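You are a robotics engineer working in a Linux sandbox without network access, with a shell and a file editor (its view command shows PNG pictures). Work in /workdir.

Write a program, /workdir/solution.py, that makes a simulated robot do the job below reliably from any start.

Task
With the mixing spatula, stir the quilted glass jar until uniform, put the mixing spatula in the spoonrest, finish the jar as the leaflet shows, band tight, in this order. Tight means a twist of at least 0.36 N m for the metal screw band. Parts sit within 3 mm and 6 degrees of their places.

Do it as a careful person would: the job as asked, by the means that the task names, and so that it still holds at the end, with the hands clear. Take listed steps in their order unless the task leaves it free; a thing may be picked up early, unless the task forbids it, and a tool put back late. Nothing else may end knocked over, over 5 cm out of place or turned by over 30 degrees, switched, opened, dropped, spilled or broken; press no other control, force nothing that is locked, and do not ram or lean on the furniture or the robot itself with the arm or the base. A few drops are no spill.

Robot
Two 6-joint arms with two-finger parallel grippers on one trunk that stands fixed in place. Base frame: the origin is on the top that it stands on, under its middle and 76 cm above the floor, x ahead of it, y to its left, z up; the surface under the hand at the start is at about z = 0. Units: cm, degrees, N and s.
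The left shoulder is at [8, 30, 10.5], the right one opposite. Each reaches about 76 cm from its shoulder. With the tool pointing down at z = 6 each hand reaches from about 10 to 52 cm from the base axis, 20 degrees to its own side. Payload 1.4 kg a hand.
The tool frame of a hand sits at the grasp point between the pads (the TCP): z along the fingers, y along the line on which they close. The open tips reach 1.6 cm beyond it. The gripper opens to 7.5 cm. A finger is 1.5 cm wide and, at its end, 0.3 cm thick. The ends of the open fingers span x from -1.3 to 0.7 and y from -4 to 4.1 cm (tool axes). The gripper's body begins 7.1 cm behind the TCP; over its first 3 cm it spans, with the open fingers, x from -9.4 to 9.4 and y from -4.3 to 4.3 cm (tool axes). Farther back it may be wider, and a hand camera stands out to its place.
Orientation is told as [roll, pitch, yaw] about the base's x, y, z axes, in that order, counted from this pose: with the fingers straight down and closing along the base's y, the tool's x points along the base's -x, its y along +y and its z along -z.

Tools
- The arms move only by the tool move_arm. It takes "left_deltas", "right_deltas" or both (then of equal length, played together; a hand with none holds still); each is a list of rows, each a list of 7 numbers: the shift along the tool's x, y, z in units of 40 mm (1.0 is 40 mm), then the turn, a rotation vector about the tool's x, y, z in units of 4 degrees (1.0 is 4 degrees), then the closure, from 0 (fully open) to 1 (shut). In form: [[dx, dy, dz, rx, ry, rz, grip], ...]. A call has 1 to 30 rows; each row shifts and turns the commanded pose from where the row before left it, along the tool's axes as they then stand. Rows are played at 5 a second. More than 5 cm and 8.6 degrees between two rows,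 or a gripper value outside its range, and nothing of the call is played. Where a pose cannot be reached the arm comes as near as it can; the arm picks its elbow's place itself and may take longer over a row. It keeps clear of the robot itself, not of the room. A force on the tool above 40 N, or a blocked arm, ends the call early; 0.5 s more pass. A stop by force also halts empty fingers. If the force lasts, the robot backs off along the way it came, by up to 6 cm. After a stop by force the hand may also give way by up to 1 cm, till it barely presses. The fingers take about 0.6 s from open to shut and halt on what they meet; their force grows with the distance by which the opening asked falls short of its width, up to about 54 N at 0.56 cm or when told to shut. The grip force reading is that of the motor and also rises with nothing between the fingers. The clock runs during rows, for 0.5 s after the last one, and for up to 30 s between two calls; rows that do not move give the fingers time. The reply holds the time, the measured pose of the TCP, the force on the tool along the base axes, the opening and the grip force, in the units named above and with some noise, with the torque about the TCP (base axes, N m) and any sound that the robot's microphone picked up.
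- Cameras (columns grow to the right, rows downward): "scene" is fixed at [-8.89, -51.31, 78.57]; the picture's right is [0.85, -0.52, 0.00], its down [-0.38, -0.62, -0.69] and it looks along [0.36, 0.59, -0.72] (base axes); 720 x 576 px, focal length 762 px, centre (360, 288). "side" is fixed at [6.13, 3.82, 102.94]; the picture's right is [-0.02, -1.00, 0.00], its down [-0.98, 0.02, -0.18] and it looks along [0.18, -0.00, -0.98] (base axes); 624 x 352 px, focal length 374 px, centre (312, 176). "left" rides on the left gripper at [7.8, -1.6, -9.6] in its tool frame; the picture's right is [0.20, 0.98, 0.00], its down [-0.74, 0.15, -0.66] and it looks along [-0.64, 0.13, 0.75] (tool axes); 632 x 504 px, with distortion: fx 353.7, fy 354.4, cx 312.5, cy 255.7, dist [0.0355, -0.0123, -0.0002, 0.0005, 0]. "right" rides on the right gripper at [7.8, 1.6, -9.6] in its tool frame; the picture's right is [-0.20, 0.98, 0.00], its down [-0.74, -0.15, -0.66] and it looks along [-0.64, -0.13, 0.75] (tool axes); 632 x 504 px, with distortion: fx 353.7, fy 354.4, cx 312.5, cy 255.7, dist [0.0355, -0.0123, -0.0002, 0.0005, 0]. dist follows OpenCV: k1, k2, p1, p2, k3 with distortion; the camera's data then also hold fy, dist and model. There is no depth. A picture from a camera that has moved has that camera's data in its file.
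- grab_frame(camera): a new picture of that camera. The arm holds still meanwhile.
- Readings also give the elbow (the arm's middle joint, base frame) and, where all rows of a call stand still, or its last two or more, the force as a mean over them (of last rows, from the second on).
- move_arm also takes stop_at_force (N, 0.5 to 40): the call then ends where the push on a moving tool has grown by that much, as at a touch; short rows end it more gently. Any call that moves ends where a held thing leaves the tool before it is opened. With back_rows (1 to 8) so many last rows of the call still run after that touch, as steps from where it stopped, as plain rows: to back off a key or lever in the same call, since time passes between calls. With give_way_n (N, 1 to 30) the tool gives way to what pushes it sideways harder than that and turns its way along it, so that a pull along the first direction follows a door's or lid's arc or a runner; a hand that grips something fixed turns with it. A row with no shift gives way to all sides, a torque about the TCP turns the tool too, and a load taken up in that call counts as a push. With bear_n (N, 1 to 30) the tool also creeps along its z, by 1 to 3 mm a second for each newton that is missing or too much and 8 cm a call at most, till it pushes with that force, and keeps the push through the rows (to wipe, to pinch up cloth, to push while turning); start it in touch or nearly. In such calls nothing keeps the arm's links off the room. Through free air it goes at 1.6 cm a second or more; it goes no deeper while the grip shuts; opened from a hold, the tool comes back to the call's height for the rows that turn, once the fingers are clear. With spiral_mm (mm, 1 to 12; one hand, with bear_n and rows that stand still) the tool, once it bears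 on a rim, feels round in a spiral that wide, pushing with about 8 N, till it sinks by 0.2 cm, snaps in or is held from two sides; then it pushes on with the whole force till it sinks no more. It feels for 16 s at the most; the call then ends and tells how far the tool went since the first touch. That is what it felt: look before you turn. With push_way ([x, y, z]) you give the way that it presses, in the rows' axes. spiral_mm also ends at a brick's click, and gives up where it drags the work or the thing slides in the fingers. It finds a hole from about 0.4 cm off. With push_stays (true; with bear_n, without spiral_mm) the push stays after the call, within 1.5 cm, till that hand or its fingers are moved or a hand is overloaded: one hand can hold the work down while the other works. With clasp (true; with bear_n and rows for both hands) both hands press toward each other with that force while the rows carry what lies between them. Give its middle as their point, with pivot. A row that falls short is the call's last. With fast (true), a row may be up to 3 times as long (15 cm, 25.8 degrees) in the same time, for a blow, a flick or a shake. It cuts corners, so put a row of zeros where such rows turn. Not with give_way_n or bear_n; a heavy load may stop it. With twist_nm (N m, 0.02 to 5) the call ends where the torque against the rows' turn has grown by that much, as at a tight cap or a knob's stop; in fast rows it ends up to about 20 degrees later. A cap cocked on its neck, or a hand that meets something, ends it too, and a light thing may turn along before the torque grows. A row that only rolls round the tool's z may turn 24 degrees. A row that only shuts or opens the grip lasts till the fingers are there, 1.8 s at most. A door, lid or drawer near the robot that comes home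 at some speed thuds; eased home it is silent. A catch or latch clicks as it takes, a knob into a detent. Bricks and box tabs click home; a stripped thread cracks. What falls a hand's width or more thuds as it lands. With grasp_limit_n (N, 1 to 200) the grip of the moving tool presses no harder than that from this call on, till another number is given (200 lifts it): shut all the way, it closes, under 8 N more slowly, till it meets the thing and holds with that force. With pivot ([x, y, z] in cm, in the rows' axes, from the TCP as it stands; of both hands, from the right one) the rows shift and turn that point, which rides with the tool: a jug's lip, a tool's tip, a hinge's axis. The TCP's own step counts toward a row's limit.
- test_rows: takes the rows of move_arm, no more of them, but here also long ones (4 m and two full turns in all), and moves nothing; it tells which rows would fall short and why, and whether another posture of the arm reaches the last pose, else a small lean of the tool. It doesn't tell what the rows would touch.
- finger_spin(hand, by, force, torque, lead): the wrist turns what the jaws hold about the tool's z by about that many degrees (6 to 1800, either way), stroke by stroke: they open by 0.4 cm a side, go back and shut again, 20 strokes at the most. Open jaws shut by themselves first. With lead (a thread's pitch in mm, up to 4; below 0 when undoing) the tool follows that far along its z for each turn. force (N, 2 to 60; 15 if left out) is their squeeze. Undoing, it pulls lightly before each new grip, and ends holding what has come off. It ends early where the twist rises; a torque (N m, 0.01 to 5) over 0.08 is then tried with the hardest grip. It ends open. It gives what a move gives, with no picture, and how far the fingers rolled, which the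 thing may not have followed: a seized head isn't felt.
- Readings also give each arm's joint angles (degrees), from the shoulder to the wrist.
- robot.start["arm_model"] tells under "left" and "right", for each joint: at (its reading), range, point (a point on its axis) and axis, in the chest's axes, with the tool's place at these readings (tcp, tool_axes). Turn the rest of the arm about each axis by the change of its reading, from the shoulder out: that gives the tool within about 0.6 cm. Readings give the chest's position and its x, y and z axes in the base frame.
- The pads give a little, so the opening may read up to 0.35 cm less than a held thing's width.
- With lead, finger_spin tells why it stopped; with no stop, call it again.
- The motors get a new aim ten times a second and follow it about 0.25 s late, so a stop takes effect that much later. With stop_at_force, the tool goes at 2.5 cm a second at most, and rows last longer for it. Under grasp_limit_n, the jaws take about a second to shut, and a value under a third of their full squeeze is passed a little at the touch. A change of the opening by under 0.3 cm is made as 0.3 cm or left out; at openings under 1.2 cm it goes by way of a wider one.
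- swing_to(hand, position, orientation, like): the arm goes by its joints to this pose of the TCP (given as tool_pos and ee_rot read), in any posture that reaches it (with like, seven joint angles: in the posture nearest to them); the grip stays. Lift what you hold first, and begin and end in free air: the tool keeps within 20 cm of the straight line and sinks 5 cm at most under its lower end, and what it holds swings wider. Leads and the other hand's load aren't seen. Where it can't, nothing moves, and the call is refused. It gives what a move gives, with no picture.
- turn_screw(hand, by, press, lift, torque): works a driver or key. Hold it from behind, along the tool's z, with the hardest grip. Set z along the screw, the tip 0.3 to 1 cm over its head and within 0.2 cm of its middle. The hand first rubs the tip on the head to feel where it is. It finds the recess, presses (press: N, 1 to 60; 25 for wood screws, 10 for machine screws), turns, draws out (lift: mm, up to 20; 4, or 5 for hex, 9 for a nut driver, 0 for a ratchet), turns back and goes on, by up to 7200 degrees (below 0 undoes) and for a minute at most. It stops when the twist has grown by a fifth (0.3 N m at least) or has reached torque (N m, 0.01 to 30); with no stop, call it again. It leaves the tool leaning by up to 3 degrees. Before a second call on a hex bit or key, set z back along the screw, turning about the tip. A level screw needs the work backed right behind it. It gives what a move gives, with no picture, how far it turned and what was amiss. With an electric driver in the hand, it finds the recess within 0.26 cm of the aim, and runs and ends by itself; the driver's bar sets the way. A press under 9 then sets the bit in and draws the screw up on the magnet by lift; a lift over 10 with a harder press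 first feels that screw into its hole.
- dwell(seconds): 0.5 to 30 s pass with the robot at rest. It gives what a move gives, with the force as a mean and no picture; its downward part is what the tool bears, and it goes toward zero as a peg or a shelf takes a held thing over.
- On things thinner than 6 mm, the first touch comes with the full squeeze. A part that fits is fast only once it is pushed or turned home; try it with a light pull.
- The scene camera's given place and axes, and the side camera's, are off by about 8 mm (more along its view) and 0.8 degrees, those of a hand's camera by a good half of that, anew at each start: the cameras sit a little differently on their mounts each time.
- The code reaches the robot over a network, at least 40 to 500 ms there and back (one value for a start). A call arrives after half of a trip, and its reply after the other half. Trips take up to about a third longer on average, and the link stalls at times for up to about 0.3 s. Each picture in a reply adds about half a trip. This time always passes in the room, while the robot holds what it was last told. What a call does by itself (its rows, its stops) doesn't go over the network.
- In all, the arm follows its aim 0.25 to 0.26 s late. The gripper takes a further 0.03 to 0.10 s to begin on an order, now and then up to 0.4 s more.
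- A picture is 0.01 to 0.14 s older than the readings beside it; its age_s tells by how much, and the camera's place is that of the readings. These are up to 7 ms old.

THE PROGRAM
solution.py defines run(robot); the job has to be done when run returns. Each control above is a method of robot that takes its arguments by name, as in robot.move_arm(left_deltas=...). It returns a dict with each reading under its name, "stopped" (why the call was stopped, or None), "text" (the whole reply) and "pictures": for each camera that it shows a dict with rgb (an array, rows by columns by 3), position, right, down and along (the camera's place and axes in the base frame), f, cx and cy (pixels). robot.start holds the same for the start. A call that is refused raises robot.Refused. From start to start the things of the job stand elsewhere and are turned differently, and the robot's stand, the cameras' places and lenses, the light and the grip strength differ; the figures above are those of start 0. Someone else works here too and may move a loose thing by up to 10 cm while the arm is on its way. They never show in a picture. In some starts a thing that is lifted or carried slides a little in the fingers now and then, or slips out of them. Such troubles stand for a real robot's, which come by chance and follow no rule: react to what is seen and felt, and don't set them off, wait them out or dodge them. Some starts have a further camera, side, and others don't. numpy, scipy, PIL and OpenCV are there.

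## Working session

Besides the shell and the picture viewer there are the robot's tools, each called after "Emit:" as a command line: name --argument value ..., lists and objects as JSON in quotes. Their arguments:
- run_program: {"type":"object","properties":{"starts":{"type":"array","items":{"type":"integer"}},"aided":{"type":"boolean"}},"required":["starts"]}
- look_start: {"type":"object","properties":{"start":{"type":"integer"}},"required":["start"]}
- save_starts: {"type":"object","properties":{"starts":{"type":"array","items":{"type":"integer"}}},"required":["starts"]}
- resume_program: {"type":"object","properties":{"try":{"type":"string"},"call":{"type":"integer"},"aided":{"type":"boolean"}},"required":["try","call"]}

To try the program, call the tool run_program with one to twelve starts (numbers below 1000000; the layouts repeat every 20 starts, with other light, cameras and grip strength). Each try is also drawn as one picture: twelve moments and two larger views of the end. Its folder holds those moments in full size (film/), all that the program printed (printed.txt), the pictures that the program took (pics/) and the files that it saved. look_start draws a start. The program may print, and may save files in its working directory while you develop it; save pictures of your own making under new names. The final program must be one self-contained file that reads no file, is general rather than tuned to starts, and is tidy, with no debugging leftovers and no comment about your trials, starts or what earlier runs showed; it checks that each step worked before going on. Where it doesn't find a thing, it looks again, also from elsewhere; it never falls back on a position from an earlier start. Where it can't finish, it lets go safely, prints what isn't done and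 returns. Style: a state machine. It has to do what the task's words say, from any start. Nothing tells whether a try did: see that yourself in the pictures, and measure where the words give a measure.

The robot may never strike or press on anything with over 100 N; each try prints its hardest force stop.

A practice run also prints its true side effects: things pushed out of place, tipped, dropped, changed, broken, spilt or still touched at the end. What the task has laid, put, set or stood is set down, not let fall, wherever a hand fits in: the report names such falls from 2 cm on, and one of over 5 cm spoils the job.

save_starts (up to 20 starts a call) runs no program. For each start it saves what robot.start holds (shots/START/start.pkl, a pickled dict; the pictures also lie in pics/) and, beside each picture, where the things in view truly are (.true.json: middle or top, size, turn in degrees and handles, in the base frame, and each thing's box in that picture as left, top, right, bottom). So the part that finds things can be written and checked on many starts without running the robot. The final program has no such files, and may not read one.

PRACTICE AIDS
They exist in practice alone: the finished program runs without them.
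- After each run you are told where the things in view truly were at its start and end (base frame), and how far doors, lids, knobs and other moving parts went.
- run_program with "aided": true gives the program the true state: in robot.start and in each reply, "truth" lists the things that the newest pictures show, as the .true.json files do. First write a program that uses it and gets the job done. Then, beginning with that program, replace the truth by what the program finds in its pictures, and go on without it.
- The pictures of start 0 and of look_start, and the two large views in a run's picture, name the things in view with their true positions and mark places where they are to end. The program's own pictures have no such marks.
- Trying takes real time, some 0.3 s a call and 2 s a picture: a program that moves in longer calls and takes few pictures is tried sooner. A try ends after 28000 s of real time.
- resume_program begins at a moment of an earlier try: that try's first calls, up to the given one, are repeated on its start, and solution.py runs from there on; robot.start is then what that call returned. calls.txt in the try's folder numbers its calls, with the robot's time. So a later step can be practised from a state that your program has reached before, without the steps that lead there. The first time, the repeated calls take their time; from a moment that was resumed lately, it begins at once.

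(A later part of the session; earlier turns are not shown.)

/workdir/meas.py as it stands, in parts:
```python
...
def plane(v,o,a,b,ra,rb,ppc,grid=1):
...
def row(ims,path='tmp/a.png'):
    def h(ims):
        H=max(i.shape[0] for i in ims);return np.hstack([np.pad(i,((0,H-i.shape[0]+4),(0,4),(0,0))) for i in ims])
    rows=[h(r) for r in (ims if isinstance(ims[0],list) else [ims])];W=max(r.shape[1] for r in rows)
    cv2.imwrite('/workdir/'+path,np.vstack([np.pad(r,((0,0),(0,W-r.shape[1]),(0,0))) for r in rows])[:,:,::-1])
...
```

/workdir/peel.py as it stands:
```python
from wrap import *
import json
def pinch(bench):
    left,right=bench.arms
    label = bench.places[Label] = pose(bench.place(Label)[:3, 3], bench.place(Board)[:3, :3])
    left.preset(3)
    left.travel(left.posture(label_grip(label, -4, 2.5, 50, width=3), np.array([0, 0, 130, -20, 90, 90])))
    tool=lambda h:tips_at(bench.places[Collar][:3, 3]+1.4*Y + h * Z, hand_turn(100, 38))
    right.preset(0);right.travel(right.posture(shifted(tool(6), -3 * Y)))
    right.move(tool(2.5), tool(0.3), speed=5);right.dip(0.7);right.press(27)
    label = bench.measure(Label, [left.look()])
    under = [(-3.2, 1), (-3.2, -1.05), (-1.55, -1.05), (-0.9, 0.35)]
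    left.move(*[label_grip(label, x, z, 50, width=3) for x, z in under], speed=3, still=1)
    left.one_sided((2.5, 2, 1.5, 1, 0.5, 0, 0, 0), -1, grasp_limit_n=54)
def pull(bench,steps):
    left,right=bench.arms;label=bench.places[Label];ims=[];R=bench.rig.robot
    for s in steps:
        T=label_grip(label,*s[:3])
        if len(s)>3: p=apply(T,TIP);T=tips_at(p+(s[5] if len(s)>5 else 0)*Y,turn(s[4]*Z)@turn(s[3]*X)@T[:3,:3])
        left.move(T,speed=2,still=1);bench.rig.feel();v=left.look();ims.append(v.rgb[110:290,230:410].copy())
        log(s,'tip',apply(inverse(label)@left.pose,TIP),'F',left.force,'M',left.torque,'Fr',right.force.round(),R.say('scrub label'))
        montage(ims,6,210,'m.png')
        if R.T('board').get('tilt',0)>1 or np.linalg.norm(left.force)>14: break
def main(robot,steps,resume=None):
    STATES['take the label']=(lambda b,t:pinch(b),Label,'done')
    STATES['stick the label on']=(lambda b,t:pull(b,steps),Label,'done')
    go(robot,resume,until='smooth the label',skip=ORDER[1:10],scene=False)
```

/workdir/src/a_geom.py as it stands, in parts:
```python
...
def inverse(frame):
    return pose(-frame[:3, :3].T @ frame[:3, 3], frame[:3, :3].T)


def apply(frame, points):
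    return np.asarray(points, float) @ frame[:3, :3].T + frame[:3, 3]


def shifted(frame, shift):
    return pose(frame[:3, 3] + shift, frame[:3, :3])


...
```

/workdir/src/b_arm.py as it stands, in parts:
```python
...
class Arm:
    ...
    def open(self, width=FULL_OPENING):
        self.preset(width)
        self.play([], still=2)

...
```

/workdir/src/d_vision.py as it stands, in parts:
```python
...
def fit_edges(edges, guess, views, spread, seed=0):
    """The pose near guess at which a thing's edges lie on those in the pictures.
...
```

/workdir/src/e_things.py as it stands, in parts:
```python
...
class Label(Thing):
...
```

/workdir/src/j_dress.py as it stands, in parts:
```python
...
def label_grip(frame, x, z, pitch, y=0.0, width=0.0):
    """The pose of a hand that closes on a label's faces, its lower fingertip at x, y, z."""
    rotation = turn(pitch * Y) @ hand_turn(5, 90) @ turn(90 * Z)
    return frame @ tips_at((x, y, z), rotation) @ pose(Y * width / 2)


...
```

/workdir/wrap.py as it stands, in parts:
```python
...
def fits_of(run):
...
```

Emit:
run_program --starts '[0,13,14]' --aided true

```text
start 0: the program ran to its end; ended at 181 s after 106 calls; force stops 0; side effects: finish board is still touched; jar label is still touched; picture: runs/050_start0/film.png
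truly, at the start (base frame, cm): mixing spatula middle [16.3, -14.1, 0.3], turned -16.0 degrees; quilted glass jar middle [31.1, 5.1, 5.1], turned -90.0 degrees; spoonrest inside top [42.0, -7.5, 0.4], turned -90.0 degrees; flat metal lid middle [21.0, 13.7, 2.1], turned -93.0 degrees; round scrub label middle [43.4, 30.4, 3.9], turned -90.0 degrees; jar collar middle [42.2, 12.1, 1.7], turned -90.0 degrees; small wooden scoop middle [46.6, 24.0, 4.5], turned -90.0 degrees; essential oil vial middle [46.6, 18.5, 3.6], turned -90.0 degrees; metal screw band middle [28.5, 24.9, 0.8], turned -60.0 degrees; jar finishing board middle [43.0, 19.5, 2.0], turned -90.0 degrees; lid middle [33.5, 41.5, 7.5], turned -80.0 degrees; vanilla cap middle [26.0, 34.5, 9.8], turned -78.0 degrees; medium measuring spoon middle [30.9, -25.0, 0.6], turned 7.0 degrees; small measuring spoon middle [29.1, -29.9, 0.5], turned -2.0 degrees; lavender oil bottle middle [33.5, 41.5, 4.0], turned -80.0 degrees; vanilla extract bottle middle [26.0, 34.5, 5.1], turned -78.0 degrees
truly, at the end (base frame, cm): mixing spatula middle [16.3, -14.1, 0.3], turned -16.0 degrees; quilted glass jar middle [31.1, 5.1, 5.1], turned -90.0 degrees; spoonrest inside top [42.0, -7.5, 0.4], turned -90.0 degrees; flat metal lid middle [21.0, 13.7, 2.1], turned -93.0 degrees; round scrub label middle [45.2, 30.2, 4.7], turned -94.0 degrees; jar collar middle [42.8, 12.0, 1.6], turned -94.0 degrees; small wooden scoop middle [48.1, 23.6, 4.5], turned -97.0 degrees; essential oil vial middle [47.6, 18.1, 3.6], turned -95.0 degrees; metal screw band middle [28.5, 24.9, 0.8], turned -60.0 degrees; jar finishing board middle [44.1, 19.4, 2.0], turned -94.0 degrees; brown sugar tub lid middle [48.5, 43.5, 7.2],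 turned -76.0 degrees; brown sugar tub middle [48.5, 43.5, 3.8], turned -76.0 degrees; lid middle [33.5, 41.5, 7.5], turned -80.0 degrees; lavender oil bottle middle [33.5, 41.5, 4.0], turned -80.0 degrees; jar leaflet middle [59.7, 8.1, 13.3], turned -91.0 degrees; oat flour tub lid middle [62.5, 38.5, 7.2], turned -70.0 degrees
truly, parts that move: kitchen scale tare button slides from 0 (shut) to 2 (open) mm: -0 at the start, -0 to -0 on the way, -0 at the end
until 106

start 13: the program ran to its end; ended at 203 s after 111 calls; force stops 0; side effects: none; picture: runs/050_start13/film.png
truly, at the start (base frame, cm): mixing spatula middle [25.8, -16.3, 0.3], turned 2.0 degrees; quilted glass jar middle [31.1, 5.1, 5.1], turned -90.0 degrees; spoonrest inside top [42.0, -7.5, 0.4], turned -90.0 degrees; flat metal lid middle [25.6, 14.4, 2.1], turned -93.0 degrees; round scrub label middle [43.4, 30.4, 3.9], turned -90.0 degrees; jar collar middle [42.2, 12.1, 1.7], turned -90.0 degrees; small wooden scoop middle [46.6, 24.0, 4.5], turned -90.0 degrees; essential oil vial middle [46.6, 18.5, 3.6], turned -90.0 degrees; metal screw band middle [28.5, 24.9, 0.8], turned -60.0 degrees; jar finishing board middle [43.0, 19.5, 2.0], turned -90.0 degrees; lid middle [33.5, 41.5, 7.5], turned -80.0 degrees; vanilla cap middle [26.0, 34.5, 9.8], turned -78.0 degrees; medium measuring spoon middle [30.9, -25.0, 0.6], turned 7.0 degrees; lavender oil bottle middle [33.5, 41.5, 4.0], turned -80.0 degrees; small measuring spoon middle [29.1, -29.9, 0.5], turned -2.0 degrees; vanilla extract bottle middle [26.0, 34.5, 5.1], turned -78.0 degrees
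truly, at the end (base frame, cm): mixing spatula middle [25.8, -16.3, 0.3], turned 2.0 degrees; quilted glass jar middle [31.1, 5.1, 5.1], turned -90.0 degrees; spoonrest inside top [42.0, -7.5, 0.4], turned -90.0 degrees; flat metal lid middle [25.6, 14.4, 2.1], turned -93.0 degrees; round scrub label middle [45.5, 30.1, 3.9], turned -95.0 degrees; jar collar middle [42.8, 11.9, 1.7], turned -95.0 degrees; small wooden scoop middle [48.2, 23.5, 4.5], turned -96.0 degrees; essential oil vial middle [47.7, 17.9, 3.6], turned -95.0 degrees; metal screw band middle [28.5, 24.9, 0.8], turned -60.0 degrees; vanilla cap middle [26.0, 34.5, 9.8], turned -78.0 degrees; vanilla extract bottle middle [26.0, 34.5, 5.1], turned -78.0 degrees; lid middle [33.5, 41.5, 7.5], turned -80.0 degrees; small measuring spoon middle [29.1, -29.9, 0.5], turned -2.0 degrees; medium measuring spoon middle [30.9, -25.0, 0.6], turned 7.0 degrees; lavender oil bottle middle [33.5, 41.5, 4.0], turned -80.0 degrees; lid middle [30.0, 48.5, 7.5], turned -105.0 degrees
! stick the label on 105  the left arm stopped: stopped in row 3 (left hand): the held thing left the tool; the commanded pose is now the measured one
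The jar is finished.

start 14: the program ran to its end; ended at 185 s after 106 calls; force stops 0; side effects: finish board is still touched; picture: runs/050_start14/film.png
truly, at the start (base frame, cm): mixing spatula middle [14.2, -15.1, 0.3], turned 22.0 degrees; quilted glass jar middle [31.1, 5.1, 5.1], turned -90.0 degrees; spoonrest inside top [42.0, -7.5, 0.4], turned -90.0 degrees; flat metal lid middle [20.1, 19.4, 2.1], turned -91.0 degrees; round scrub label middle [43.4, 30.4, 3.9], turned -90.0 degrees; jar collar middle [42.2, 12.1, 1.7], turned -90.0 degrees; small wooden scoop middle [46.6, 24.0, 4.5], turned -90.0 degrees; essential oil vial middle [46.6, 18.5, 3.6], turned -90.0 degrees; metal screw band middle [28.5, 24.9, 0.8], turned -60.0 degrees; jar finishing board middle [43.0, 19.5, 2.0], turned -90.0 degrees; lid middle [33.5, 41.5, 7.5], turned -80.0 degrees; vanilla cap middle [26.0, 34.5, 9.8], turned -78.0 degrees; medium measuring spoon middle [30.9, -25.0, 0.6], turned 7.0 degrees; small measuring spoon middle [29.1, -29.9, 0.5], turned -2.0 degrees; lavender oil bottle middle [33.5, 41.5, 4.0], turned -80.0 degrees; vanilla extract bottle middle [26.0, 34.5, 5.1], turned -78.0 degrees
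truly, at the end (base frame, cm): mixing spatula middle [14.2, -15.1, 0.3], turned 22.0 degrees; quilted glass jar middle [31.1, 5.1, 5.1], turned -90.0 degrees; spoonrest inside top [42.0, -7.5, 0.4], turned -90.0 degrees; flat metal lid middle [20.1, 19.4, 2.1], turned -91.0 degrees; round scrub label middle [43.6, 30.4, 3.9], turned -91.0 degrees; jar collar middle [42.3, 12.1, 1.6], turned -90.0 degrees; small wooden scoop middle [46.8, 24.0, 4.5], turned -90.0 degrees; essential oil vial middle [46.7, 18.5, 3.6], turned -91.0 degrees; metal screw band middle [28.5, 24.9, 0.8], turned -60.0 degrees; jar finishing board middle [43.1, 19.5, 1.9], turned -91.0 degrees; brown sugar tub lid middle [48.5, 43.5, 7.2], turned -76.0 degrees; brown sugar tub middle [48.5, 43.5, 3.8], turned -76.0 degrees; oat flour tub lid middle [62.5, 38.5, 7.2], turned -70.0 degrees; oat flour tub middle [62.5, 38.5, 3.8], turned -70.0 degrees; jar leaflet middle [59.7, 7.8, 13.3], turned -91.0 degrees; lid middle [33.5, 41.5, 7.5], turned -80.0 degrees
until 106
```

```bash
cd /workdir; for s in 0 13 14; do sed -n '/== take the label/,$p' runs/050_start$s/log.txt | grep -v '~' | sed 's/scrub label//' | cut -c1-170; done; python - <<'E'
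import cv2,numpy as np
cv2.imwrite('tmp/a.png',np.vstack([cv2.imread(f'runs/050_start{s}/m.png') for s in(0,13,14)]))
E
```

```text
== take the label call 62 t 92.8 02:39:58
   fit 21 label  ['l68'] [43.02 30.89  3.38] y0 t0 q0.82 d0.20 T [43.4, 30.4, 3.9] 
   one_sided 70 0.01
== stick the label on call 70 t 147.3 02:41:08
   feel 72 (array([-2.09, -0.38,  1.33]), array([ 1.22,  0.78, 25.59]))
(-0.7, 0.5, 70) tip [-0.59  0.08  0.67] F [-2.09 -0.38  1.33] M [ 0.09 -0.06 -0.04] Fr [ 1.  1. 26.]  [43.8, 30.4, 4.4] y-91.0 t0
   feel 75 (array([-1.59, -0.24,  0.69]), array([ 0.87,  0.72, 25.6 ]))
(-0.5, 0.6, 95) tip [-0.37  0.09  0.72] F [-1.59 -0.24  0.69] M [ 0.02 -0.04 -0.04] Fr [ 1.  1. 26.]  [43.8, 30.4, 4.4] y-91.0 t0
   feel 78 (array([-2.27, -0.3 ,  0.2 ]), array([ 0.6 ,  0.7 , 25.66]))
(0, 0.8, 95) tip [-0.3   0.09  0.76] F [-2.27 -0.3   0.2 ] M [ 0.03 -0.01 -0.11] Fr [ 1.  1. 26.]  [43.8, 30.4, 4.4] y-91.0 t0
   feel 81 (array([-2.47, -0.28,  0.29]), array([ 1.01,  0.9 , 25.51]))
(0.6, 1, 95) tip [-0.2   0.08  0.78] F [-2.47 -0.28  0.29] M [ 0.01  0.05 -0.08] Fr [ 1.  1. 26.]  [43.8, 30.4, 4.4] y-91.0 t0
   feel 84 (array([-3.5 , -0.24, -0.89]), array([ 0.84,  0.57, 25.62]))
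(1.2, 1.2, 95) tip [-0.14  0.14  0.79] F [-3.5  -0.24 -0.89] M [-0.02 -0.01 -0.08] Fr [ 1.  1. 26.]  [43.8, 30.4, 4.4] y-91.0 t0
   feel 87 (array([-4.31,  0.06, -1.21]), array([ 0.64,  0.83, 25.53]))
(1.8, 1.4, 95) tip [-0.04  0.13  0.87] F [-4.31  0.06 -1.21] M [-0.04  0.01 -0.08] Fr [ 1.  1. 26.]  [43.8, 30.4, 4.4] y-91.0 t0
   feel 90 (array([-4.76, -0.12, -1.18]), array([ 0.74,  1.08, 25.41]))
(2.4, 1.6, 95) tip [0.02 0.1  0.96] F [-4.76 -0.12 -1.18] M [ 0.    0.04 -0.14] Fr [ 1.  1. 25.]  [43.9, 30.4, 4.4] y-91.0 t0
   feel 93 (array([-5.75,  0.32, -1.47]), array([ 0.76,  0.54, 25.45]))
(3, 1.8, 95) tip [0.16 0.1  1.09] F [-5.75  0.32 -1.47] M [-0.29  0.07 -0.16] Fr [ 1.  1. 25.]  [43.9, 30.4, 4.7] y-91.0 t0
   feel 96 (array([-6.25,  1.18, -2.52]), array([ 0.88,  0.7 , 25.45]))
(3.6, 2, 95) tip [0.24 0.12 1.07] F [-6.25  1.18 -2.52] M [-0.3   0.1  -0.13] Fr [ 1.  1. 25.]  [43.9, 30.4, 4.7] y-91.0 t0
   feel 99 (array([-6.78,  0.88, -4.2 ]), array([ 0.84,  0.41, 25.1 ]))
(4.2, 2.2, 95) tip [0.78 0.09 1.08] F [-6.78  0.88 -4.2 ] M [-0.23  0.11 -0.34] Fr [ 1.  0. 25.]  [44.5, 30.3, 4.7] y-92.0 t0
   feel 102 (array([-7.15,  0.21, -5.72]), array([ 1.24,  0.4 , 25.08]))
(4.8, 2.5, 95) tip [1.29 0.07 1.1 ] F [-7.15  0.21 -5.72] M [-0.06  0.12 -0.43] Fr [ 1.  0. 25.]  [45.0, 30.2, 4.7] y-93.0 t0
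   feel 105 (array([-1.93,  0.59, -4.83]), array([ 1.18,  0.51, 24.94]))
(5, 3.2, 93) tip [1.53 0.06 1.16] F [-1.93  0.59 -4.83] M [-0.08  0.12 -0.49] Fr [ 1.  1. 25.]  [45.2, 30.2, 4.7] y-94.0 t0
end call 106 t 180.4 02:44:28 support [np.int64(3385), np.int64(1926)]
== take the label call 62 t 96.3 02:40:04
   fit 21 label  ['l68'] [44.5  28.78  3.46] y-3 t0 q0.86 d0.26 T [43.4, 30.4, 3.9] 
   one_sided 70 0.03
== stick the label on call 70 t 151.6 02:41:21
   feel 72 (array([-2.15,  0.  ,  0.61]), array([ 0.38,  0.78, 25.72]))
(-0.7, 0.5, 70) tip [-0.83  0.1   0.53] F [-2.15  0.    0.61] M [ 0.   -0.01 -0.05] Fr [ 0.  1. 26.]  [43.8, 30.4, 4.4] y-91.0 t0
   feel 75 (array([-1.94, -0.03,  1.04]), array([ 0.15,  0.77, 25.89]))
(-0.5, 0.6, 95) tip [-0.69  0.11  0.62] F [-1.94 -0.03  1.04] M [ 0.   -0.07 -0.03] Fr [ 0.  1. 26.]  [43.8, 30.4, 4.4] y-91.0 t0
   feel 78 (array([-2.4 , -0.18,  0.64]), array([ 0.18,  0.56, 25.75]))
(0, 0.8, 95) tip [-0.6   0.13  0.65] F [-2.4  -0.18  0.64] M [0.01 0.   0.  ] Fr [ 0.  1. 26.]  [43.8, 30.4, 4.4] y-91.0 t0
   feel 81 (array([-3.33,  0.4 , -0.36]), array([ 0.32,  1.05, 25.93]))
(0.6, 1, 95) tip [-0.52  0.13  0.69] F [-3.33  0.4  -0.36] M [-0.01  0.03 -0.08] Fr [ 0.  1. 26.]  [43.8, 30.4, 4.4] y-91.0 t0
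   feel 84 (array([-3.91,  0.31, -1.08]), array([ 0.49,  0.87, 25.89]))
(1.2, 1.2, 95) tip [-0.45  0.18  0.74] F [-3.91  0.31 -1.08] M [ 0.02  0.02 -0.09] Fr [ 0.  1. 26.]  [43.8, 30.4, 4.4] y-91.0 t0
   feel 87 (array([-4.98, -0.15, -1.17]), array([ 0.49,  0.41, 25.68]))
(1.8, 1.4, 95) tip [-0.38  0.11  0.79] F [-4.98 -0.15 -1.17] M [ 0.01  0.03 -0.11] Fr [ 0.  0. 26.]  [43.8, 30.4, 4.4] y-91.0 t0
   feel 90 (array([-5.65, -0.01, -0.79]), array([ 0.48,  0.67, 25.71]))
(2.4, 1.6, 95) tip [-0.29  0.13  0.92] F [-5.65 -0.01 -0.79] M [-0.02  0.03 -0.12] Fr [ 0.  1. 26.]  [43.8, 30.4, 4.4] y-91.0 t0
   feel 93 (array([-6.18,  0.22, -0.93]), array([-0.87, -0.54, 24.96]))
(3, 1.8, 95) tip [-0.18  0.12  1.04] F [-6.18  0.22 -0.93] M [-0.02  0.09 -0.15] Fr [-1. -1. 25.]  [43.8, 30.3, 4.4] y-91.0 t0
   feel 96 (array([-7.52, -0.06, -1.04]), array([-0.65, -0.07, 24.87]))
(3.6, 2, 95) tip [0.02 0.11 1.22] F [-7.52 -0.06 -1.04] M [-0.05  0.07 -0.16] Fr [-1. -0. 25.]  [43.9, 30.3, 4.4] y-91.0 t0
   feel 99 (array([-7.41, -0.12, -3.68]), array([-0.12, -0.07, 24.63]))
(4.2, 2.2, 95) tip [0.64 0.07 1.25] F [-7.41 -0.12 -3.68] M [-0.08  0.15 -0.35] Fr [-0. -0. 25.]  [44.5, 30.2, 4.4] y-92.0 t0
   feel 102 (array([-6.95,  0.14, -1.03]), array([-0.22, -0.14, 24.7 ]))
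(4.8, 2.5, 95) tip [1.05 0.04 1.47] F [-6.95  0.14 -1.03] M [-0.16  0.12 -0.37] Fr [-0. -0. 25.]  [44.8, 30.2, 4.7] y-93.0 t0
# 104 move_arm stopped in row 3 (left hand): the held thing left the tool; the commanded pose is now the measured one {'stopped in row 3 (left hand)': 'the held thing lef
!! stick the label on 105 the left arm stopped: stopped in row 3 (left hand): the held thing left the tool; the commanded pose is now the measured one
end call 111 t 202.8 02:45:26 support [np.int64(2960), np.int64(1299)]
== take the label call 62 t 95.1 02:40:02
   fit 21 label  ['l68'] [42.43 30.95  3.76] y1 t0 q0.88 d0.14 T [43.4, 30.4, 3.9] 
   one_sided 70 0.0
== stick the label on call 70 t 149.9 02:41:12
   feel 72 (array([-0.28, -0.12,  0.96]), array([-1.49, -0.56, 25.95]))
(-0.7, 0.5, 70) tip [0.28 0.08 1.2 ] F [-0.28 -0.12  0.96] M [ 0.01 -0.05  0.01] Fr [-1. -1. 26.]  [43.6, 30.4, 4.6] y-91.0 t0
   feel 75 (array([-0.45,  0.19,  0.61]), array([-1.34, -0.69, 25.74]))
(-0.5, 0.6, 95) tip [0.51 0.14 0.93] F [-0.45  0.19  0.61] M [ 0.   -0.06  0.01] Fr [-1. -1. 26.]  [43.6, 30.4, 4.4] y-91.0 t0
   feel 78 (array([-1.32,  0.31,  0.13]), array([-0.82, -0.63, 25.9 ]))
(0, 0.8, 95) tip [0.54 0.14 0.96] F [-1.32  0.31  0.13] M [ 0.03 -0.05  0.04] Fr [-1. -1. 26.]  [43.6, 30.4, 4.4] y-91.0 t0
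   feel 81 (array([-1.58, -0.1 , -0.37]), array([-0.98, -0.49, 25.56]))
(0.6, 1, 95) tip [0.55 0.11 1.02] F [-1.58 -0.1  -0.37] M [ 0.   -0.02 -0.01] Fr [-1. -0. 26.]  [43.6, 30.4, 4.4] y-91.0 t0
   feel 84 (array([-1.83, -0.07, -0.38]), array([-0.98, -0.56, 25.68]))
(1.2, 1.2, 95) tip [0.57 0.14 1.1 ] F [-1.83 -0.07 -0.38] M [0.   0.01 0.04] Fr [-1. -1. 26.]  [43.6, 30.4, 4.5] y-91.0 t0
   feel 87 (array([-1.69,  0.21, -0.3 ]), array([-1.1 , -0.77, 25.54]))
(1.8, 1.4, 95) tip [1.62 0.11 1.37] F [-1.69  0.21 -0.3 ] M [0.01 0.01 0.02] Fr [-1. -1. 26.]  [43.6, 30.4, 3.9] y-91.0 t0
   feel 90 (array([-1.77,  0.03, -0.42]), array([-0.69, -0.88, 25.69]))
(2.4, 1.6, 95) tip [2.27 0.11 1.57] F [-1.77  0.03 -0.42] M [-0.01 -0.04  0.  ] Fr [-1. -1. 26.]  [43.6, 30.4, 3.9] y-91.0 t0
   feel 93 (array([-2.05,  0.15, -0.61]), array([-0.71, -0.75, 25.44]))
(3, 1.8, 95) tip [2.84 0.2  1.85] F [-2.05  0.15 -0.61] M [ 0.   -0.02  0.01] Fr [-1. -1. 25.]  [43.6, 30.4, 3.9] y-91.0 t0
   feel 96 (array([-2.06,  0.24, -0.35]), array([-0.66, -0.42, 25.86]))
(3.6, 2, 95) tip [3.56 0.19 1.92] F [-2.06  0.24 -0.35] M [ 0.   -0.03 -0.02] Fr [-1. -0. 26.]  [43.6, 30.4, 3.9] y-91.0 t0
   feel 99 (array([-1.74,  0.09, -0.29]), array([-0.62, -0.41, 25.64]))
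(4.2, 2.2, 95) tip [4.1  0.12 2.17] F [-1.74  0.09 -0.29] M [ 0.04 -0.02  0.01] Fr [-1. -0. 26.]  [43.6, 30.4, 3.9] y-91.0 t0
   feel 102 (array([-1.93,  0.05, -0.8 ]), array([-0.82, -0.28, 25.75]))
(4.8, 2.5, 95) tip [4.67 0.07 2.36] F [-1.93  0.05 -0.8 ] M [ 0.    0.   -0.01] Fr [-1. -0. 26.]  [43.6, 30.4, 3.9] y-91.0 t0
   feel 105 (array([ 2.03, -0.31,  0.62]), array([-0.96, -0.82, 25.46]))
(5, 3.2, 93) tip [5.03 0.13 2.87] F [ 2.03 -0.31  0.62] M [ 0.02  0.   -0.01] Fr [-1. -1. 25.]  [43.6, 30.4, 3.9] y-91.0 t0
end call 106 t 184.4 02:43:00 support [np.int64(2658), np.int64(1735)]
```

View /workdir/tmp/a.png

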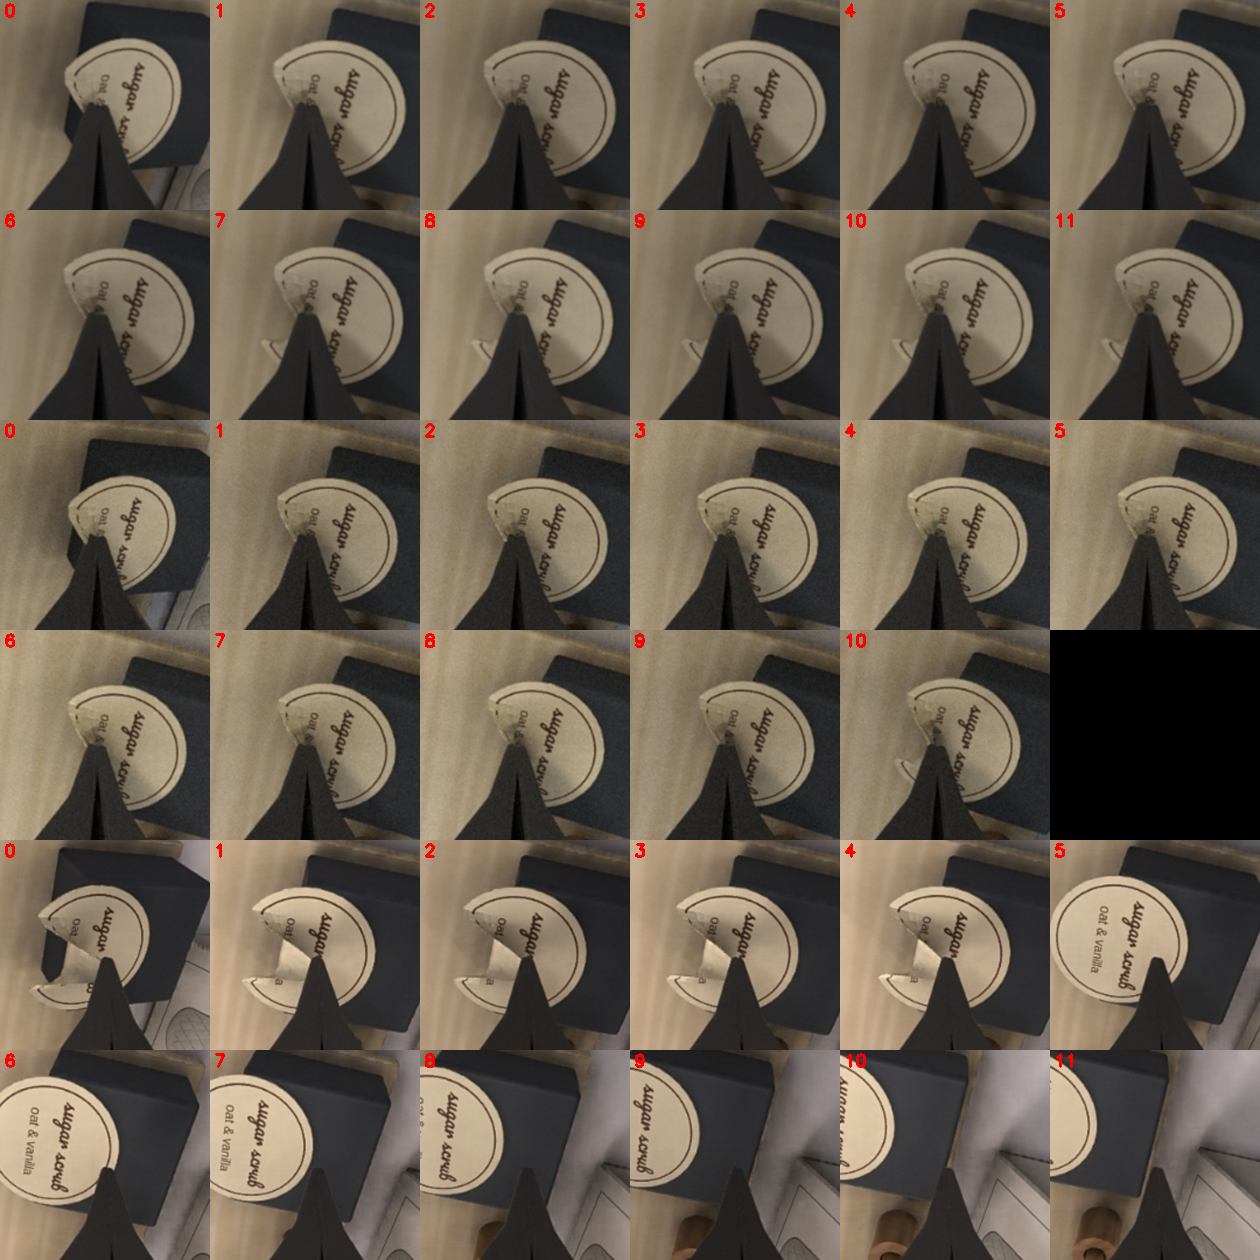

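```bash
cd /workdir
python - <<'E'
from wrap import *
ims=[]
for run,ns in(('050_start14',(73,76)),('050_start0',(76,100))):
    fits,V=fits_of(run);F=fits[-1]['F']
    for n in ns:
        G,q=fit_edges(Label.front,shifted(F,X*(.3+.7*(n==100))),[V[n]],(.3,.3,.1,0,0,0));print(G[:3,3],q,apply(inverse(G)@V[n].tool,TIP))
        ims.append(plane(V[n],G[:3,3],X,Y,(-3,3),(-3,3),80))
row([ims[:2],ims[2:]])
E
cat > solution.py <<'E'
import sys; sys.path.insert(0,'/workdir')
from peel import *
def run(robot):
    main(robot,[(-.8,.6,70)]+[(-.6,z,85) for z in(.9,1.2,1.5,1.8,2.1,2.4,2.7,3,3.3,3.6)],'050_start0/c70')
E
```

```text
[42.66 31.    3.73] 0.9683515466255409 [0.06 0.04 1.22]
[42.6  31.04  3.75] 0.9669491628594621 [0.34 0.05 0.94]
[43.38 30.91  3.36] 0.9435419748585415 [-0.73  0.07  0.74]
[44.3  30.87  3.4 ] 0.9447387995192021 [-0.5   0.12  1.06]
```

View /workdir/tmp/a.png

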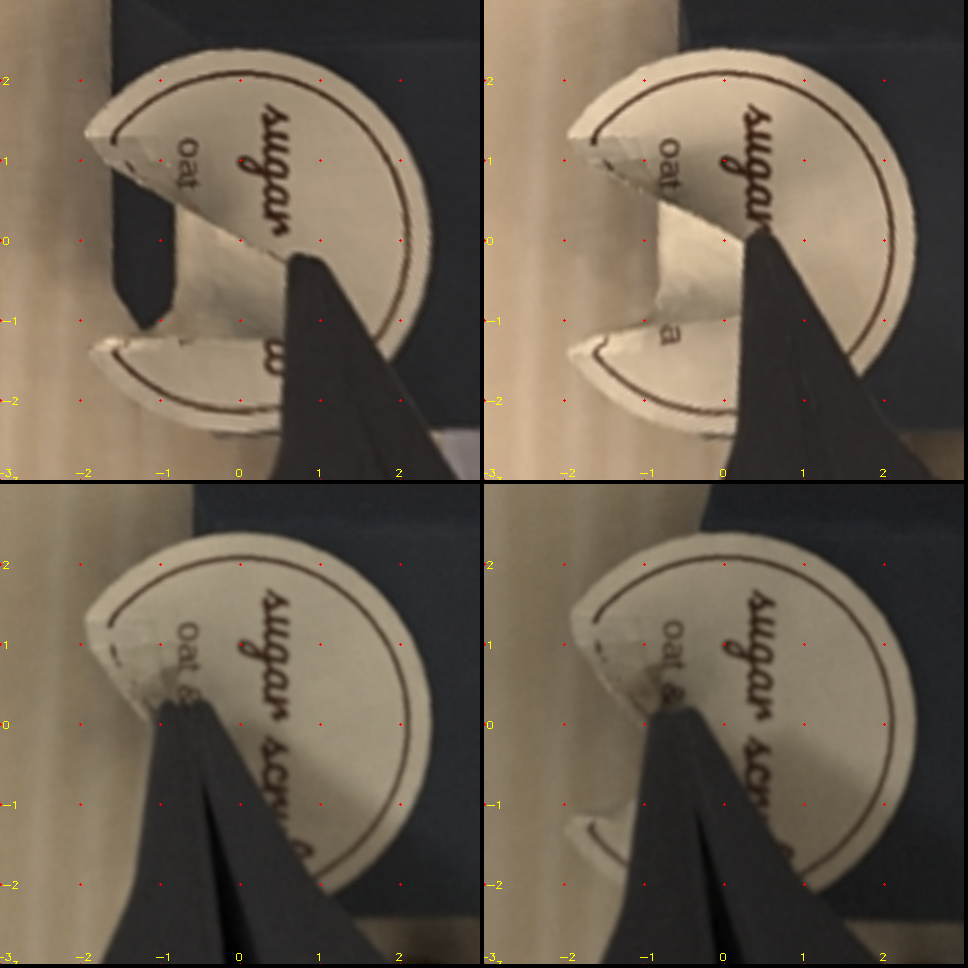

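Emit:
resume_program --try "050_start0" --call 70 --aided true

```text
start 0: the program ran to its end; ended at 191 s after 38 calls; force stops 0; side effects: none; picture: runs/051_start0/film.png
truly, at the start (base frame, cm): mixing spatula middle [16.3, -14.1, 0.3], turned -16.0 degrees; quilted glass jar middle [31.1, 5.1, 5.1], turned -90.0 degrees; spoonrest inside top [42.0, -7.5, 0.4], turned -90.0 degrees; flat metal lid middle [21.0, 13.7, 2.1], turned -93.0 degrees; round scrub label middle [43.4, 30.4, 3.9], turned -90.0 degrees; jar collar middle [42.2, 12.1, 1.7], turned -90.0 degrees; small wooden scoop middle [46.6, 24.0, 4.5], turned -90.0 degrees; essential oil vial middle [46.6, 18.5, 3.6], turned -90.0 degrees; metal screw band middle [28.5, 24.9, 0.8], turned -60.0 degrees; jar finishing board middle [43.0, 19.5, 2.0], turned -90.0 degrees; lid middle [33.5, 41.5, 7.5], turned -80.0 degrees; vanilla cap middle [26.0, 34.5, 9.8], turned -78.0 degrees; medium measuring spoon middle [30.9, -25.0, 0.6], turned 7.0 degrees; small measuring spoon middle [29.1, -29.9, 0.5], turned -2.0 degrees; lavender oil bottle middle [33.5, 41.5, 4.0], turned -80.0 degrees; vanilla extract bottle middle [26.0, 34.5, 5.1], turned -78.0 degrees
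truly, at the end (base frame, cm): mixing spatula middle [16.3, -14.1, 0.3], turned -16.0 degrees; quilted glass jar middle [31.1, 5.1, 5.1], turned -90.0 degrees; spoonrest inside top [42.0, -7.5, 0.4], turned -90.0 degrees; flat metal lid middle [21.0, 13.7, 2.1], turned -93.0 degrees; round scrub label middle [43.2, 30.4, 3.9], turned -90.0 degrees; jar collar middle [42.2, 12.1, 1.7], turned -90.0 degrees; small wooden scoop middle [46.5, 24.0, 4.5], turned -93.0 degrees; essential oil vial middle [46.5, 18.5, 3.6], turned -91.0 degrees; metal screw band middle [28.5, 24.9, 0.8], turned -60.0 degrees; vanilla cap middle [26.0, 34.5, 9.8], turned -78.0 degrees; vanilla extract bottle middle [26.0, 34.5, 5.1], turned -78.0 degrees; lid middle [33.5, 41.5, 7.5], turned -80.0 degrees; small measuring spoon middle [29.1, -29.9, 0.5], turned -2.0 degrees; medium measuring spoon middle [30.9, -25.0, 0.6], turned 7.0 degrees; lavender oil bottle middle [33.5, 41.5, 4.0], turned -80.0 degrees; lid middle [30.0, 48.5, 7.5], turned -105.0 degrees
truly, parts that move: kitchen scale tare button slides from 0 (shut) to 2 (open) mm: -0 at the start, -0 to -0 on the way, -0 at the end
! stick the label on 102  the left arm stopped: stopped in row 1 (left hand): the held thing left the tool; the commanded pose is now the measured one
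The jar is finished.
```

```bash
cd /workdir && cat > pl.sh <<'E'
d=$(ls -d runs/* | tail -1); echo $d; grep -v '~\|feel' $d/log.txt | sed 's/scrub label//' | cut -c1-170; cp $d/m.png tmp/a.png
E
sh pl.sh
```

```text
runs/051_start0
== stick the label on call 70 t 0 02:51:06
(-0.8, 0.6, 70) tip [-0.6   0.08  0.66] F [-1.41  0.03  0.85] M [ 0.05 -0.03 -0.06] Fr [ 1.  1. 26.]  [43.8, 30.4, 4.4] y-91.0 t0
(-0.6, 0.9, 85) tip [-0.43  0.12  0.73] F [-1.18 -0.07  0.13] M [ 0.   -0.07 -0.04] Fr [ 1.  1. 26.]  [43.8, 30.4, 4.4] y-91.0 t0
(-0.6, 1.2, 85) tip [-0.44  0.08  0.83] F [-0.35  0.11 -1.68] M [-0.01 -0.03 -0.05] Fr [ 0.  1. 26.]  [43.8, 30.4, 4.4] y-91.0 t0
(-0.6, 1.5, 85) tip [-0.47  0.05  1.06] F [-0.28  0.32 -2.76] M [ 0.08 -0.02 -0.1 ] Fr [ 0.  1. 26.]  [43.8, 30.4, 4.4] y-91.0 t0
(-0.6, 1.8, 85) tip [-0.52  0.03  1.16] F [ 0.35  1.41 -3.87] M [-0.22  0.   -0.1 ] Fr [ 0.  1. 26.]  [43.8, 30.4, 4.7] y-91.0 t0
(-0.6, 2.1, 85) tip [-0.58  0.01  1.17] F [ 0.05  1.8  -5.85] M [-0.22 -0.05 -0.12] Fr [-0. -0. 26.]  [43.8, 30.4, 4.7] y-91.0 t0
(-0.6, 2.4, 85) tip [-0.75 -0.02  1.25] F [-0.18  1.89 -9.51] M [-0.07 -0.07  0.02] Fr [-0.  0. 26.]  [43.5, 30.4, 4.8] y-90.0 t0
(-0.6, 2.7, 85) tip [-0.9  -0.06  1.38] F [ -0.53   1.37 -10.2 ] M [ 0.01 -0.07  0.09] Fr [-1.  0. 26.]  [43.4, 30.3, 4.9] y-90.0 t0
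(-0.6, 3, 85) tip [-0.98 -0.07  1.47] F [ -0.4    1.02 -10.31] M [ 0.08 -0.04  0.14] Fr [-1. -0. 26.]  [43.3, 30.3, 5.0] y-90.0 t1
(-0.6, 3.3, 85) tip [-0.77 -0.14  2.5 ] F [-0.53  0.96 -6.84] M [-0.05 -0.05 -0.04] Fr [ 0.  1. 25.]  [43.2, 30.4, 3.9] y-90.0 t0
# 101 move_arm stopped in row 1 (left hand): the held thing left the tool; the commanded pose is now the measured one {'stopped in row 1 (left hand)': 'the held thing lef
!! stick the label on 102 the left arm stopped: stopped in row 1 (left hand): the held thing left the tool; the commanded pose is now the measured one
end call 108 t 190.5 02:53:41 support [np.int64(3385), np.int64(1926)]
```

```bash
cd /workdir
python - <<'E'
s=open('peel.py').read()
s=s.replace("(-0.9, 0.35)]","(-1.2, 0.25)]").replace("label_grip(label, x, z, 50, width=3) for","label_grip(label, x, z, 50,YY[0], width=3) for").replace("T=label_grip(label,*s[:3])","T=label_grip(label,*s[:3],YY[0])").replace("import json","YY=[-.8]").replace("v.rgb[110:290,230:410]","v.rgb[90:290,220:420]")
open('peel.py','w').write(s)
E
cat > solution.py <<'E'
import sys; sys.path.insert(0,'/workdir')
from peel import *
def run(robot):
    main(robot,[(-1.1,.4,50),(-1.1,.8,50),(-1.1,1.1,50),(-1.1,1.4,50),(-1.1,1.7,50),(-1.1,1.7,50,-6,0),(-1.1,1.7,50,-12,0),(-1.1,1.9,50,-20,0),(-1.1,2.3,50,-20,0),(-1.1,2.6,50)])
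E
python -c "import solution"
```

```text
(no output)
```

Emit:
run_program --starts '[0,13,14]' --aided true

```text
start 0: the program ran to its end; ended at 174 s after 100 calls; force stops 0; side effects: finish board is still touched; jar label is still touched; picture: runs/052_start0/film.png
truly, at the start (base frame, cm): mixing spatula middle [16.3, -14.1, 0.3], turned -16.0 degrees; quilted glass jar middle [31.1, 5.1, 5.1], turned -90.0 degrees; spoonrest inside top [42.0, -7.5, 0.4], turned -90.0 degrees; flat metal lid middle [21.0, 13.7, 2.1], turned -93.0 degrees; round scrub label middle [43.4, 30.4, 3.9], turned -90.0 degrees; jar collar middle [42.2, 12.1, 1.7], turned -90.0 degrees; small wooden scoop middle [46.6, 24.0, 4.5], turned -90.0 degrees; essential oil vial middle [46.6, 18.5, 3.6], turned -90.0 degrees; metal screw band middle [28.5, 24.9, 0.8], turned -60.0 degrees; jar finishing board middle [43.0, 19.5, 2.0], turned -90.0 degrees; lid middle [33.5, 41.5, 7.5], turned -80.0 degrees; vanilla cap middle [26.0, 34.5, 9.8], turned -78.0 degrees; medium measuring spoon middle [30.9, -25.0, 0.6], turned 7.0 degrees; small measuring spoon middle [29.1, -29.9, 0.5], turned -2.0 degrees; lavender oil bottle middle [33.5, 41.5, 4.0], turned -80.0 degrees; vanilla extract bottle middle [26.0, 34.5, 5.1], turned -78.0 degrees
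truly, at the end (base frame, cm): mixing spatula middle [16.3, -14.1, 0.3], turned -16.0 degrees; quilted glass jar middle [31.1, 5.1, 5.1], turned -90.0 degrees; spoonrest inside top [42.0, -7.5, 0.4], turned -90.0 degrees; flat metal lid middle [21.0, 13.7, 2.1], turned -93.0 degrees; round scrub label middle [43.3, 30.4, 6.2], turned -88.0 degrees; jar collar middle [42.0, 12.1, 1.6], turned -89.0 degrees; small wooden scoop middle [46.2, 24.1, 4.5], turned -89.0 degrees; essential oil vial middle [46.3, 18.6, 3.6], turned -89.0 degrees; metal screw band middle [28.5, 24.9, 0.8], turned -60.0 degrees; jar finishing board middle [42.7, 19.5, 1.9], turned -89.0 degrees; lid middle [33.5, 41.5, 7.5], turned -80.0 degrees; lavender oil bottle middle [33.5, 41.5, 4.0], turned -80.0 degrees; brown sugar tub lid middle [48.5, 43.5, 7.2], turned -76.0 degrees; vanilla cap middle [26.0, 34.5, 9.8], turned -78.0 degrees; vanilla extract bottle middle [26.0, 34.5, 5.1], turned -78.0 degrees; brown sugar tub middle [48.5, 43.5, 3.8], turned -76.0 degrees
truly, parts that move: kitchen scale tare button slides from 0 (shut) to 2 (open) mm: -0 at the start, -0 to -0 on the way, -0 at the end
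until 100

start 13: the program ran to its end; ended at 179 s after 100 calls; force stops 0; side effects: finish board is still touched; jar label is still touched; picture: runs/052_start13/film.png
truly, at the start (base frame, cm): mixing spatula middle [25.8, -16.3, 0.3], turned 2.0 degrees; quilted glass jar middle [31.1, 5.1, 5.1], turned -90.0 degrees; spoonrest inside top [42.0, -7.5, 0.4], turned -90.0 degrees; flat metal lid middle [25.6, 14.4, 2.1], turned -93.0 degrees; round scrub label middle [43.4, 30.4, 3.9], turned -90.0 degrees; jar collar middle [42.2, 12.1, 1.7], turned -90.0 degrees; small wooden scoop middle [46.6, 24.0, 4.5], turned -90.0 degrees; essential oil vial middle [46.6, 18.5, 3.6], turned -90.0 degrees; metal screw band middle [28.5, 24.9, 0.8], turned -60.0 degrees; jar finishing board middle [43.0, 19.5, 2.0], turned -90.0 degrees; lid middle [33.5, 41.5, 7.5], turned -80.0 degrees; vanilla cap middle [26.0, 34.5, 9.8], turned -78.0 degrees; medium measuring spoon middle [30.9, -25.0, 0.6], turned 7.0 degrees; lavender oil bottle middle [33.5, 41.5, 4.0], turned -80.0 degrees; small measuring spoon middle [29.1, -29.9, 0.5], turned -2.0 degrees; vanilla extract bottle middle [26.0, 34.5, 5.1], turned -78.0 degrees
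truly, at the end (base frame, cm): mixing spatula middle [25.8, -16.3, 0.3], turned 2.0 degrees; quilted glass jar middle [31.1, 5.1, 5.1], turned -90.0 degrees; spoonrest inside top [42.0, -7.5, 0.4], turned -90.0 degrees; flat metal lid middle [25.6, 14.4, 2.1], turned -93.0 degrees; round scrub label middle [43.3, 30.3, 6.0], turned -90.0 degrees; jar collar middle [42.2, 12.1, 1.6], turned -90.0 degrees; small wooden scoop middle [46.7, 23.9, 4.5], turned -90.0 degrees; essential oil vial middle [46.7, 18.4, 3.6], turned -90.0 degrees; metal screw band middle [28.5, 24.9, 0.8], turned -60.0 degrees; jar finishing board middle [43.1, 19.5, 1.9], turned -90.0 degrees; lid middle [33.5, 41.5, 7.5], turned -80.0 degrees; lavender oil bottle middle [33.5, 41.5, 4.0], turned -80.0 degrees; brown sugar tub lid middle [48.5, 43.5, 7.2], turned -76.0 degrees; vanilla cap middle [26.0, 34.5, 9.8], turned -78.0 degrees; vanilla extract bottle middle [26.0, 34.5, 5.1], turned -78.0 degrees; brown sugar tub middle [48.5, 43.5, 3.8], turned -76.0 degrees
until 100

start 14: the program ran to its end; ended at 177 s after 100 calls; force stops 0; side effects: finish board is still touched; jar label is still touched; picture: runs/052_start14/film.png
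truly, at the start (base frame, cm): mixing spatula middle [14.2, -15.1, 0.3], turned 22.0 degrees; quilted glass jar middle [31.1, 5.1, 5.1], turned -90.0 degrees; spoonrest inside top [42.0, -7.5, 0.4], turned -90.0 degrees; flat metal lid middle [20.1, 19.4, 2.1], turned -91.0 degrees; round scrub label middle [43.4, 30.4, 3.9], turned -90.0 degrees; jar collar middle [42.2, 12.1, 1.7], turned -90.0 degrees; small wooden scoop middle [46.6, 24.0, 4.5], turned -90.0 degrees; essential oil vial middle [46.6, 18.5, 3.6], turned -90.0 degrees; metal screw band middle [28.5, 24.9, 0.8], turned -60.0 degrees; jar finishing board middle [43.0, 19.5, 2.0], turned -90.0 degrees; lid middle [33.5, 41.5, 7.5], turned -80.0 degrees; vanilla cap middle [26.0, 34.5, 9.8], turned -78.0 degrees; medium measuring spoon middle [30.9, -25.0, 0.6], turned 7.0 degrees; small measuring spoon middle [29.1, -29.9, 0.5], turned -2.0 degrees; lavender oil bottle middle [33.5, 41.5, 4.0], turned -80.0 degrees; vanilla extract bottle middle [26.0, 34.5, 5.1], turned -78.0 degrees
truly, at the end (base frame, cm): mixing spatula middle [14.2, -15.1, 0.3], turned 22.0 degrees; quilted glass jar middle [31.1, 5.1, 5.1], turned -90.0 degrees; spoonrest inside top [42.0, -7.5, 0.4], turned -90.0 degrees; flat metal lid middle [20.1, 19.4, 2.1], turned -91.0 degrees; round scrub label middle [43.1, 30.4, 6.4], turned -87.0 degrees; jar collar middle [42.0, 12.2, 1.6], turned -89.0 degrees; small wooden scoop middle [46.1, 24.2, 4.5], turned -89.0 degrees; essential oil vial middle [46.2, 18.7, 3.6], turned -89.0 degrees; metal screw band middle [28.5, 24.9, 0.8], turned -60.0 degrees; jar finishing board middle [42.6, 19.6, 1.9], turned -89.0 degrees; lid middle [33.5, 41.5, 7.5], turned -80.0 degrees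; lavender oil bottle middle [33.5, 41.5, 4.0], turned -80.0 degrees; brown sugar tub lid middle [48.5, 43.5, 7.2], turned -76.0 degrees; vanilla cap middle [26.0, 34.5, 9.8], turned -78.0 degrees; vanilla extract bottle middle [26.0, 34.5, 5.1], turned -78.0 degrees; brown sugar tub middle [48.5, 43.5, 3.8], turned -76.0 degrees
until 100
```

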